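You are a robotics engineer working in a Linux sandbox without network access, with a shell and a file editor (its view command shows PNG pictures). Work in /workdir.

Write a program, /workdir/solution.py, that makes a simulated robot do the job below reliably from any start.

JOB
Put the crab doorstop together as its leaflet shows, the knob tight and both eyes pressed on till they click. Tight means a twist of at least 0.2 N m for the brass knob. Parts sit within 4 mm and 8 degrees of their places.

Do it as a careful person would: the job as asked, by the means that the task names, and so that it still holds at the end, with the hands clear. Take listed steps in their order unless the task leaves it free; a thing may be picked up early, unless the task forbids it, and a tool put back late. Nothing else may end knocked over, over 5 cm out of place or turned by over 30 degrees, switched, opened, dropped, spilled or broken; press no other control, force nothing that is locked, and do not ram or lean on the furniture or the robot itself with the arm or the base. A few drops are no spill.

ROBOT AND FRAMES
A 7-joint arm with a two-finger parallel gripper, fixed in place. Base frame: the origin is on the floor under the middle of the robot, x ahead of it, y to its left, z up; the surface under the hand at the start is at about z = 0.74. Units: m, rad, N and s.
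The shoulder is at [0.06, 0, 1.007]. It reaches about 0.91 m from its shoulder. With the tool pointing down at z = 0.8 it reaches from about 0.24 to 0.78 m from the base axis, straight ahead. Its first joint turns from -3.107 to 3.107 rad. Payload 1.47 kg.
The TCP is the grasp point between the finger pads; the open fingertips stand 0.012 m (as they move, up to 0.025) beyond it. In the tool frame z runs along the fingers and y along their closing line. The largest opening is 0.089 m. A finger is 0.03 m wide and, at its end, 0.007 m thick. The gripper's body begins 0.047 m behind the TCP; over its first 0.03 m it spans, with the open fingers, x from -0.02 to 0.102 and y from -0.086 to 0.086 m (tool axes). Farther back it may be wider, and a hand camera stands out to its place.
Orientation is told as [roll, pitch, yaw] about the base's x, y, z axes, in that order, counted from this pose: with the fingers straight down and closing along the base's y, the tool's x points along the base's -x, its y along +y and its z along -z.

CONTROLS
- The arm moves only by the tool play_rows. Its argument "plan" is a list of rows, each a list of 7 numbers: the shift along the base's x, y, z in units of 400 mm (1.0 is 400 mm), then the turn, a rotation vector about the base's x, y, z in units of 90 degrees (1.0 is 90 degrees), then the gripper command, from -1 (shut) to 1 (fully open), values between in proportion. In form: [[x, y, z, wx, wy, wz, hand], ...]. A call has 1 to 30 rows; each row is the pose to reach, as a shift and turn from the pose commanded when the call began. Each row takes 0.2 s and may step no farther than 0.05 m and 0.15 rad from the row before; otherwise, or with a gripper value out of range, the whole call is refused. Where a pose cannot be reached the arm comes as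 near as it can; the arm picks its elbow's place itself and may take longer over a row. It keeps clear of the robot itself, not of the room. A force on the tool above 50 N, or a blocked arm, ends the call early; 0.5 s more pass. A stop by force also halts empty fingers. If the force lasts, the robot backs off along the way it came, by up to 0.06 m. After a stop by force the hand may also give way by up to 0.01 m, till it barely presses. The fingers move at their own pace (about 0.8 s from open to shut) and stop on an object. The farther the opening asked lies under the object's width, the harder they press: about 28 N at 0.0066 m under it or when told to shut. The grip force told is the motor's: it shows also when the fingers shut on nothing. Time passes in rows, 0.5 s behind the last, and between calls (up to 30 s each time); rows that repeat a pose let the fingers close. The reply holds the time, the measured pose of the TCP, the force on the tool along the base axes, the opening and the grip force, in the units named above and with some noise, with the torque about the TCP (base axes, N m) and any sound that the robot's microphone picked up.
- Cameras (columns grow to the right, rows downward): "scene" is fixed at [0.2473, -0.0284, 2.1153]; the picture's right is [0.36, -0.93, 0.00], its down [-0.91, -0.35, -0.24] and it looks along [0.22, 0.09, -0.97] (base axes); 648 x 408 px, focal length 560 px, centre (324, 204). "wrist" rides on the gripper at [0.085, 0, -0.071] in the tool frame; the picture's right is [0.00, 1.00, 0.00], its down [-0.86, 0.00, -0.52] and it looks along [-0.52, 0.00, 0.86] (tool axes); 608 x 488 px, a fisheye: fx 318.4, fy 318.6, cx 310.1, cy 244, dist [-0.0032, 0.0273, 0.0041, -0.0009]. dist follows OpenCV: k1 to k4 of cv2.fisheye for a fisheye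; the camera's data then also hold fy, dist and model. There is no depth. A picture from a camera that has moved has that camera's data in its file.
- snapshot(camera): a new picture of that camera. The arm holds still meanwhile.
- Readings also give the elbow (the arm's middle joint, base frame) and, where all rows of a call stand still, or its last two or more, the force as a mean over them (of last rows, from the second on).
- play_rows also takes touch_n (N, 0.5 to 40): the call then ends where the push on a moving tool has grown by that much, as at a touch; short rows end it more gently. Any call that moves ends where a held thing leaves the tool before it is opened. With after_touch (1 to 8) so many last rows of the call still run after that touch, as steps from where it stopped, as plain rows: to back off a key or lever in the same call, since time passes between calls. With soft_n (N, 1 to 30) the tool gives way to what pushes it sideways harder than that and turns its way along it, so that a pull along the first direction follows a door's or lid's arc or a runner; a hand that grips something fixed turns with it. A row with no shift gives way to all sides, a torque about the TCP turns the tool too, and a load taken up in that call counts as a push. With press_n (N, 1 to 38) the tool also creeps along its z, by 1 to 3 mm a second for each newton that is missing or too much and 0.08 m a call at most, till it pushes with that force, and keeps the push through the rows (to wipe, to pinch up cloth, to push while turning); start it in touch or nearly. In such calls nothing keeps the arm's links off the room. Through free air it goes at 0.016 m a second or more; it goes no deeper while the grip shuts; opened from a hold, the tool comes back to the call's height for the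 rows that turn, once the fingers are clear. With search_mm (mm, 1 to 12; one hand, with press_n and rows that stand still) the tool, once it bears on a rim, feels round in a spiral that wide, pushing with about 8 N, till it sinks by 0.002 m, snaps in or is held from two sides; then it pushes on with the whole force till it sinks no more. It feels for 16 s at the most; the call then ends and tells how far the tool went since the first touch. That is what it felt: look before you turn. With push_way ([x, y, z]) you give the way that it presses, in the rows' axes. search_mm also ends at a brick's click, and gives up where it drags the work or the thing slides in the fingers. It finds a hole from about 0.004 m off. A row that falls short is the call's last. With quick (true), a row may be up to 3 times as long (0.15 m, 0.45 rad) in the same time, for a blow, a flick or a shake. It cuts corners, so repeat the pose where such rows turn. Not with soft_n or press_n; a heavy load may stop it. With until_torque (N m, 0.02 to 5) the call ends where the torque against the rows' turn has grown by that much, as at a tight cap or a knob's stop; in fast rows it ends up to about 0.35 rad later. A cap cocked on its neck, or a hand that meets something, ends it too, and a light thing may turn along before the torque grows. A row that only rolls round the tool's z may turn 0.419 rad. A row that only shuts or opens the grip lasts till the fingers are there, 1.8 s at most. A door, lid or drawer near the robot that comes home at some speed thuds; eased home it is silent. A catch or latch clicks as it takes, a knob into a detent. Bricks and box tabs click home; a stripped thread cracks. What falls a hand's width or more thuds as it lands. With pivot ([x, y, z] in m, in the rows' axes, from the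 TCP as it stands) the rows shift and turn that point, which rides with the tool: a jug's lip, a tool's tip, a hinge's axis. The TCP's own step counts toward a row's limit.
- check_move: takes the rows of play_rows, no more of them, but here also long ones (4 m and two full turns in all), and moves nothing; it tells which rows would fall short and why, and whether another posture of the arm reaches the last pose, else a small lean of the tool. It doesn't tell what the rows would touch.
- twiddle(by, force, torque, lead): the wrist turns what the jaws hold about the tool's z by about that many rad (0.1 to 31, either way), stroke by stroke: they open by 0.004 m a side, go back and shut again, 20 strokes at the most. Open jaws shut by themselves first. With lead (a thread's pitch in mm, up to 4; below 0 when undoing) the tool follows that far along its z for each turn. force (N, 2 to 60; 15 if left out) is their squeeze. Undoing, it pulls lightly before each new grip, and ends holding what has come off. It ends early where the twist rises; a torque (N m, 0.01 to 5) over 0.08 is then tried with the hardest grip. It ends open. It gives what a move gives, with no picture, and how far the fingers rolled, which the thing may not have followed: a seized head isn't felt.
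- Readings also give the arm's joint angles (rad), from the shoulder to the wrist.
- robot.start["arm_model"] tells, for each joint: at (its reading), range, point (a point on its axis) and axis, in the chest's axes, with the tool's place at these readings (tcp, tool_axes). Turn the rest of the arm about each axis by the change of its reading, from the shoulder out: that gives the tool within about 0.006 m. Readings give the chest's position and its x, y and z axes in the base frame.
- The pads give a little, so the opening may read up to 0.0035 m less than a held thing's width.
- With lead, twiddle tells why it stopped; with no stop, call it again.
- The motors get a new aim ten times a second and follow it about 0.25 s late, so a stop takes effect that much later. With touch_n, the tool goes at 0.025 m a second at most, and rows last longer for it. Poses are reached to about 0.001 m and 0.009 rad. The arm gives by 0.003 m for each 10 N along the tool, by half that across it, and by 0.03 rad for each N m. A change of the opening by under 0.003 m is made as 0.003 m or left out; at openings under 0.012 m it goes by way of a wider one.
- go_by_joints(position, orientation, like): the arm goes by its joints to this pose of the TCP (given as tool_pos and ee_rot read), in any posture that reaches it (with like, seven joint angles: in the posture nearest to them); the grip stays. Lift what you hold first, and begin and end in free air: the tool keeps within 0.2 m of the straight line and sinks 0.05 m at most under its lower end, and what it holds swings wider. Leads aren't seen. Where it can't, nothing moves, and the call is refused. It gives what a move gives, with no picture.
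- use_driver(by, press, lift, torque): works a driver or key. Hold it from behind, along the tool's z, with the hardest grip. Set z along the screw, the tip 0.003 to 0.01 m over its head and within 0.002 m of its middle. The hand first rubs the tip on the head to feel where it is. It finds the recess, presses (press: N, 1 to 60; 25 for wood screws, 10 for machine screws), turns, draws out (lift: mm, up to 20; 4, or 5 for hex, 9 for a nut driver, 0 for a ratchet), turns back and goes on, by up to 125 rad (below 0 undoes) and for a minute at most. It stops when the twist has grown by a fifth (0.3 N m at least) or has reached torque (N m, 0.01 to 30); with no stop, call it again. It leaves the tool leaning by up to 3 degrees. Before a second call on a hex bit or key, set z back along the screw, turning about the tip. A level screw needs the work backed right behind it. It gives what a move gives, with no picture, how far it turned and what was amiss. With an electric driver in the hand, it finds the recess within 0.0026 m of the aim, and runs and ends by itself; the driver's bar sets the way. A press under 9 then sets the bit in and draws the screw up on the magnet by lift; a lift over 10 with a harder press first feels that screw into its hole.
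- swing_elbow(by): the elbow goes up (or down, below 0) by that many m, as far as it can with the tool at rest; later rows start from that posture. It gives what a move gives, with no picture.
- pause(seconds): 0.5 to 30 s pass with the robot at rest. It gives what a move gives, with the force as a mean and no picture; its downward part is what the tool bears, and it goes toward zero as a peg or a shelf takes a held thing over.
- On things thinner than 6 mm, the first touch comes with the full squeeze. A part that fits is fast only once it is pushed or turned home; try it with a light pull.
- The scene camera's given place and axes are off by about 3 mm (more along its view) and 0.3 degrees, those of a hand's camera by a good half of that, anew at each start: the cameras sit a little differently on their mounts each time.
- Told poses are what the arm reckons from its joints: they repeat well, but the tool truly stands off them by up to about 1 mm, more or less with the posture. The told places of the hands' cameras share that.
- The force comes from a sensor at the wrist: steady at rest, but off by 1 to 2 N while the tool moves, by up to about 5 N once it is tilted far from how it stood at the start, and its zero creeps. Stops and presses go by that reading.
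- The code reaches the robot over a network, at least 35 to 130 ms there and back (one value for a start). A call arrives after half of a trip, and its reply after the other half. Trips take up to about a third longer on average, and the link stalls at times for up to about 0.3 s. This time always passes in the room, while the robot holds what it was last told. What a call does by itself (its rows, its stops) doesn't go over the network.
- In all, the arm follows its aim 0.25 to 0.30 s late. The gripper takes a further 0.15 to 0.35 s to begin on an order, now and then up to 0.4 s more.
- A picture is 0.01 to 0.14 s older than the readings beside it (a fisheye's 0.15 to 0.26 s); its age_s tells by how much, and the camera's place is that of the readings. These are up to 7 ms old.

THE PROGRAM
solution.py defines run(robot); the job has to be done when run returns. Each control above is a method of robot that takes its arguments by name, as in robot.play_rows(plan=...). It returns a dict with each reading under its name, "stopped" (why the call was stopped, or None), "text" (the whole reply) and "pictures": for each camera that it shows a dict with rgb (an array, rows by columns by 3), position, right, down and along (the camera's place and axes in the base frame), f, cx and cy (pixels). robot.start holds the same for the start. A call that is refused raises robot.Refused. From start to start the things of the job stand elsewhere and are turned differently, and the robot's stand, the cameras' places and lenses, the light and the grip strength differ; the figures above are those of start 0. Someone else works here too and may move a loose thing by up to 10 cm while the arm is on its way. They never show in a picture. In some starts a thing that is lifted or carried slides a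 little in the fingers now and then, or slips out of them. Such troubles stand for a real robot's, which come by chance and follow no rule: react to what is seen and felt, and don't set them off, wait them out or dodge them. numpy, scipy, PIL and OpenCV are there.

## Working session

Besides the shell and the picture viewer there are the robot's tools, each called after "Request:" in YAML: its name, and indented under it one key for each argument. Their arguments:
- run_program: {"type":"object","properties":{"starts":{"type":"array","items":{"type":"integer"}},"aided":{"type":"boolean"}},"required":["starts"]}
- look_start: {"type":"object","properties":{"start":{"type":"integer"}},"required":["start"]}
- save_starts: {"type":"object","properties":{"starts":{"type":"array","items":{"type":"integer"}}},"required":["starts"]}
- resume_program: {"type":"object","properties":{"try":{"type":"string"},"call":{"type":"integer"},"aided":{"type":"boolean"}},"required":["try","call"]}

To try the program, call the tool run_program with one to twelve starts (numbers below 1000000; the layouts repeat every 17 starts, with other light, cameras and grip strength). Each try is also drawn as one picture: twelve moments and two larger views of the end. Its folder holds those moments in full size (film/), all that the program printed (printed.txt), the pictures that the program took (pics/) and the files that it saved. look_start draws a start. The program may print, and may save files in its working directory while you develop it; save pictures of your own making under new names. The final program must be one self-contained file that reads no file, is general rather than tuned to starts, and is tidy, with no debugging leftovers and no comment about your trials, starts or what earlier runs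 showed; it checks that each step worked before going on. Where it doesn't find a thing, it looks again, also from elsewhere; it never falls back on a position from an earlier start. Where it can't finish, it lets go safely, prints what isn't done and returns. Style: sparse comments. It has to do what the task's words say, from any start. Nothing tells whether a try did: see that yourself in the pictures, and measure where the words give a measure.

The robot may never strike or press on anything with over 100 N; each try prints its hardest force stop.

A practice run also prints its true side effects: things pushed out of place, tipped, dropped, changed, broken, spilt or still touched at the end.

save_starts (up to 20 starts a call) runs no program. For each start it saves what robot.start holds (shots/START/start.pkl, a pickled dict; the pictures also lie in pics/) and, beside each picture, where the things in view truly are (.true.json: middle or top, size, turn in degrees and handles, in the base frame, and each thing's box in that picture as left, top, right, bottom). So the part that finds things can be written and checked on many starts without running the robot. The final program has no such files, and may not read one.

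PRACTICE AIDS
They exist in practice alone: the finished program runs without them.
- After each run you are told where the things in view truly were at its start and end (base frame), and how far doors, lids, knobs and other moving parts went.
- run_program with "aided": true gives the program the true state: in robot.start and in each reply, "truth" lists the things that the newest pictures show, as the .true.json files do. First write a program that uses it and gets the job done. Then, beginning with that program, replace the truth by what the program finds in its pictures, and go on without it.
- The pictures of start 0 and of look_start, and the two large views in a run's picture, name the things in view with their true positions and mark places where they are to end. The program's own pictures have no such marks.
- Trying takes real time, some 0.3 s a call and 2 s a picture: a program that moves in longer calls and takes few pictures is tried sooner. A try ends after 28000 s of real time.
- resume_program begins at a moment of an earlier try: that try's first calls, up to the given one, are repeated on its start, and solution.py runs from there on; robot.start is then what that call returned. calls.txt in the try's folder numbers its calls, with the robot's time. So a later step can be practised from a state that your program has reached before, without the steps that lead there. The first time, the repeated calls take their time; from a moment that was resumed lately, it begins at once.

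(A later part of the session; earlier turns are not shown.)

View /workdir/v/a.png

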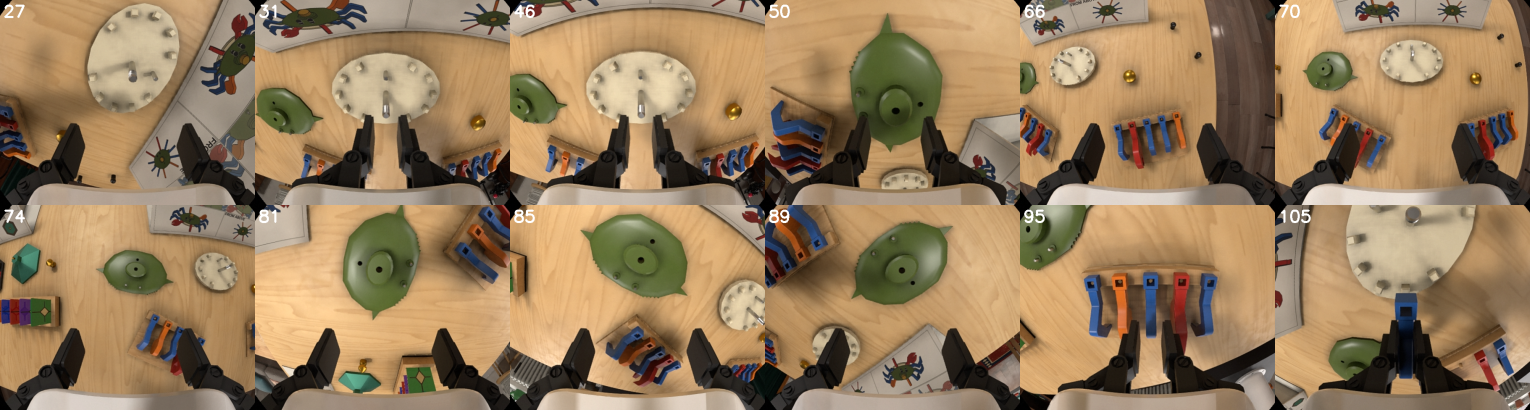

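View /workdir/v/b.png

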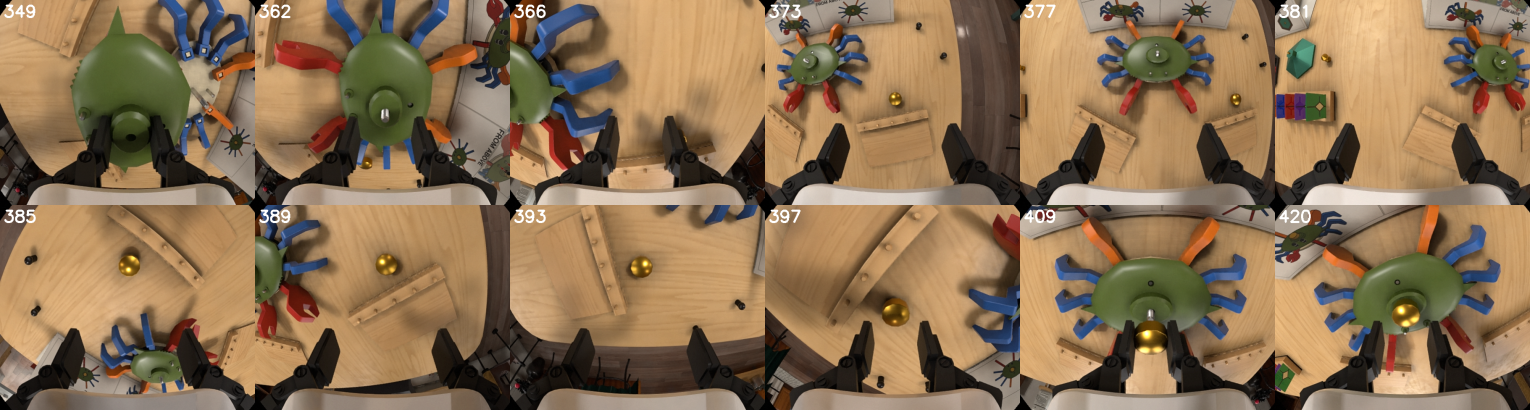

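View /workdir/v/c.png

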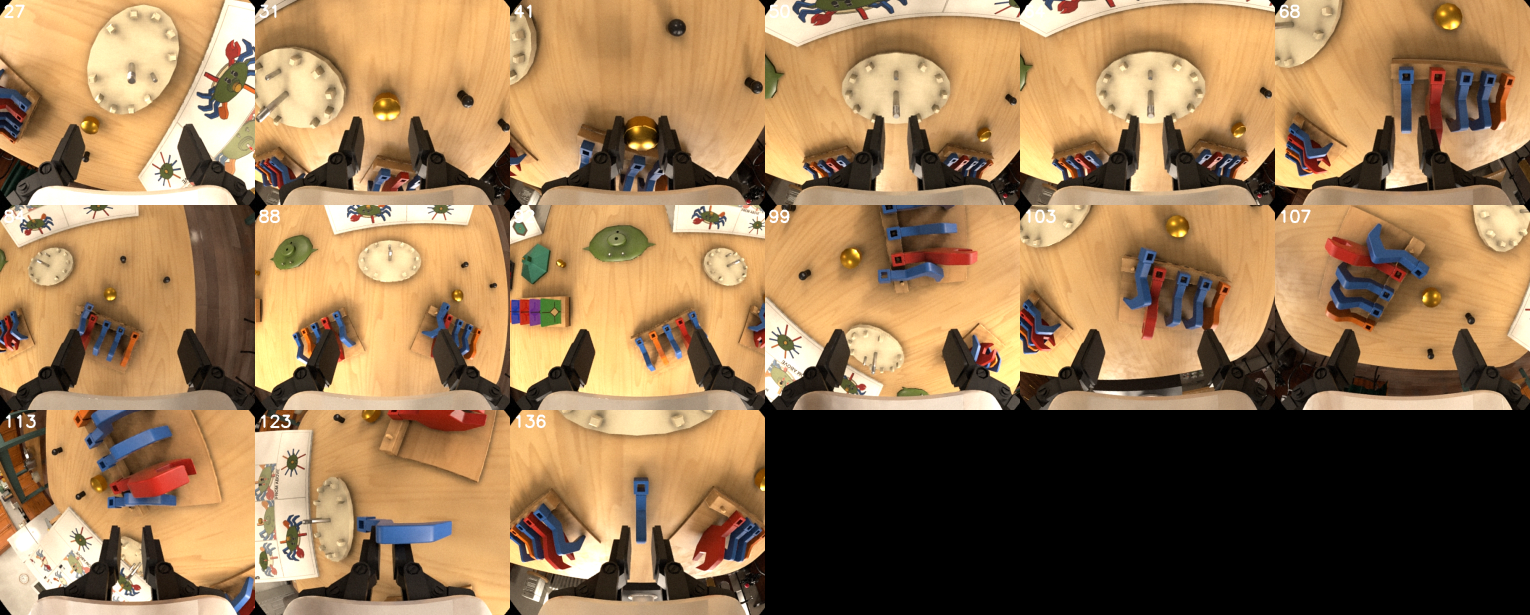

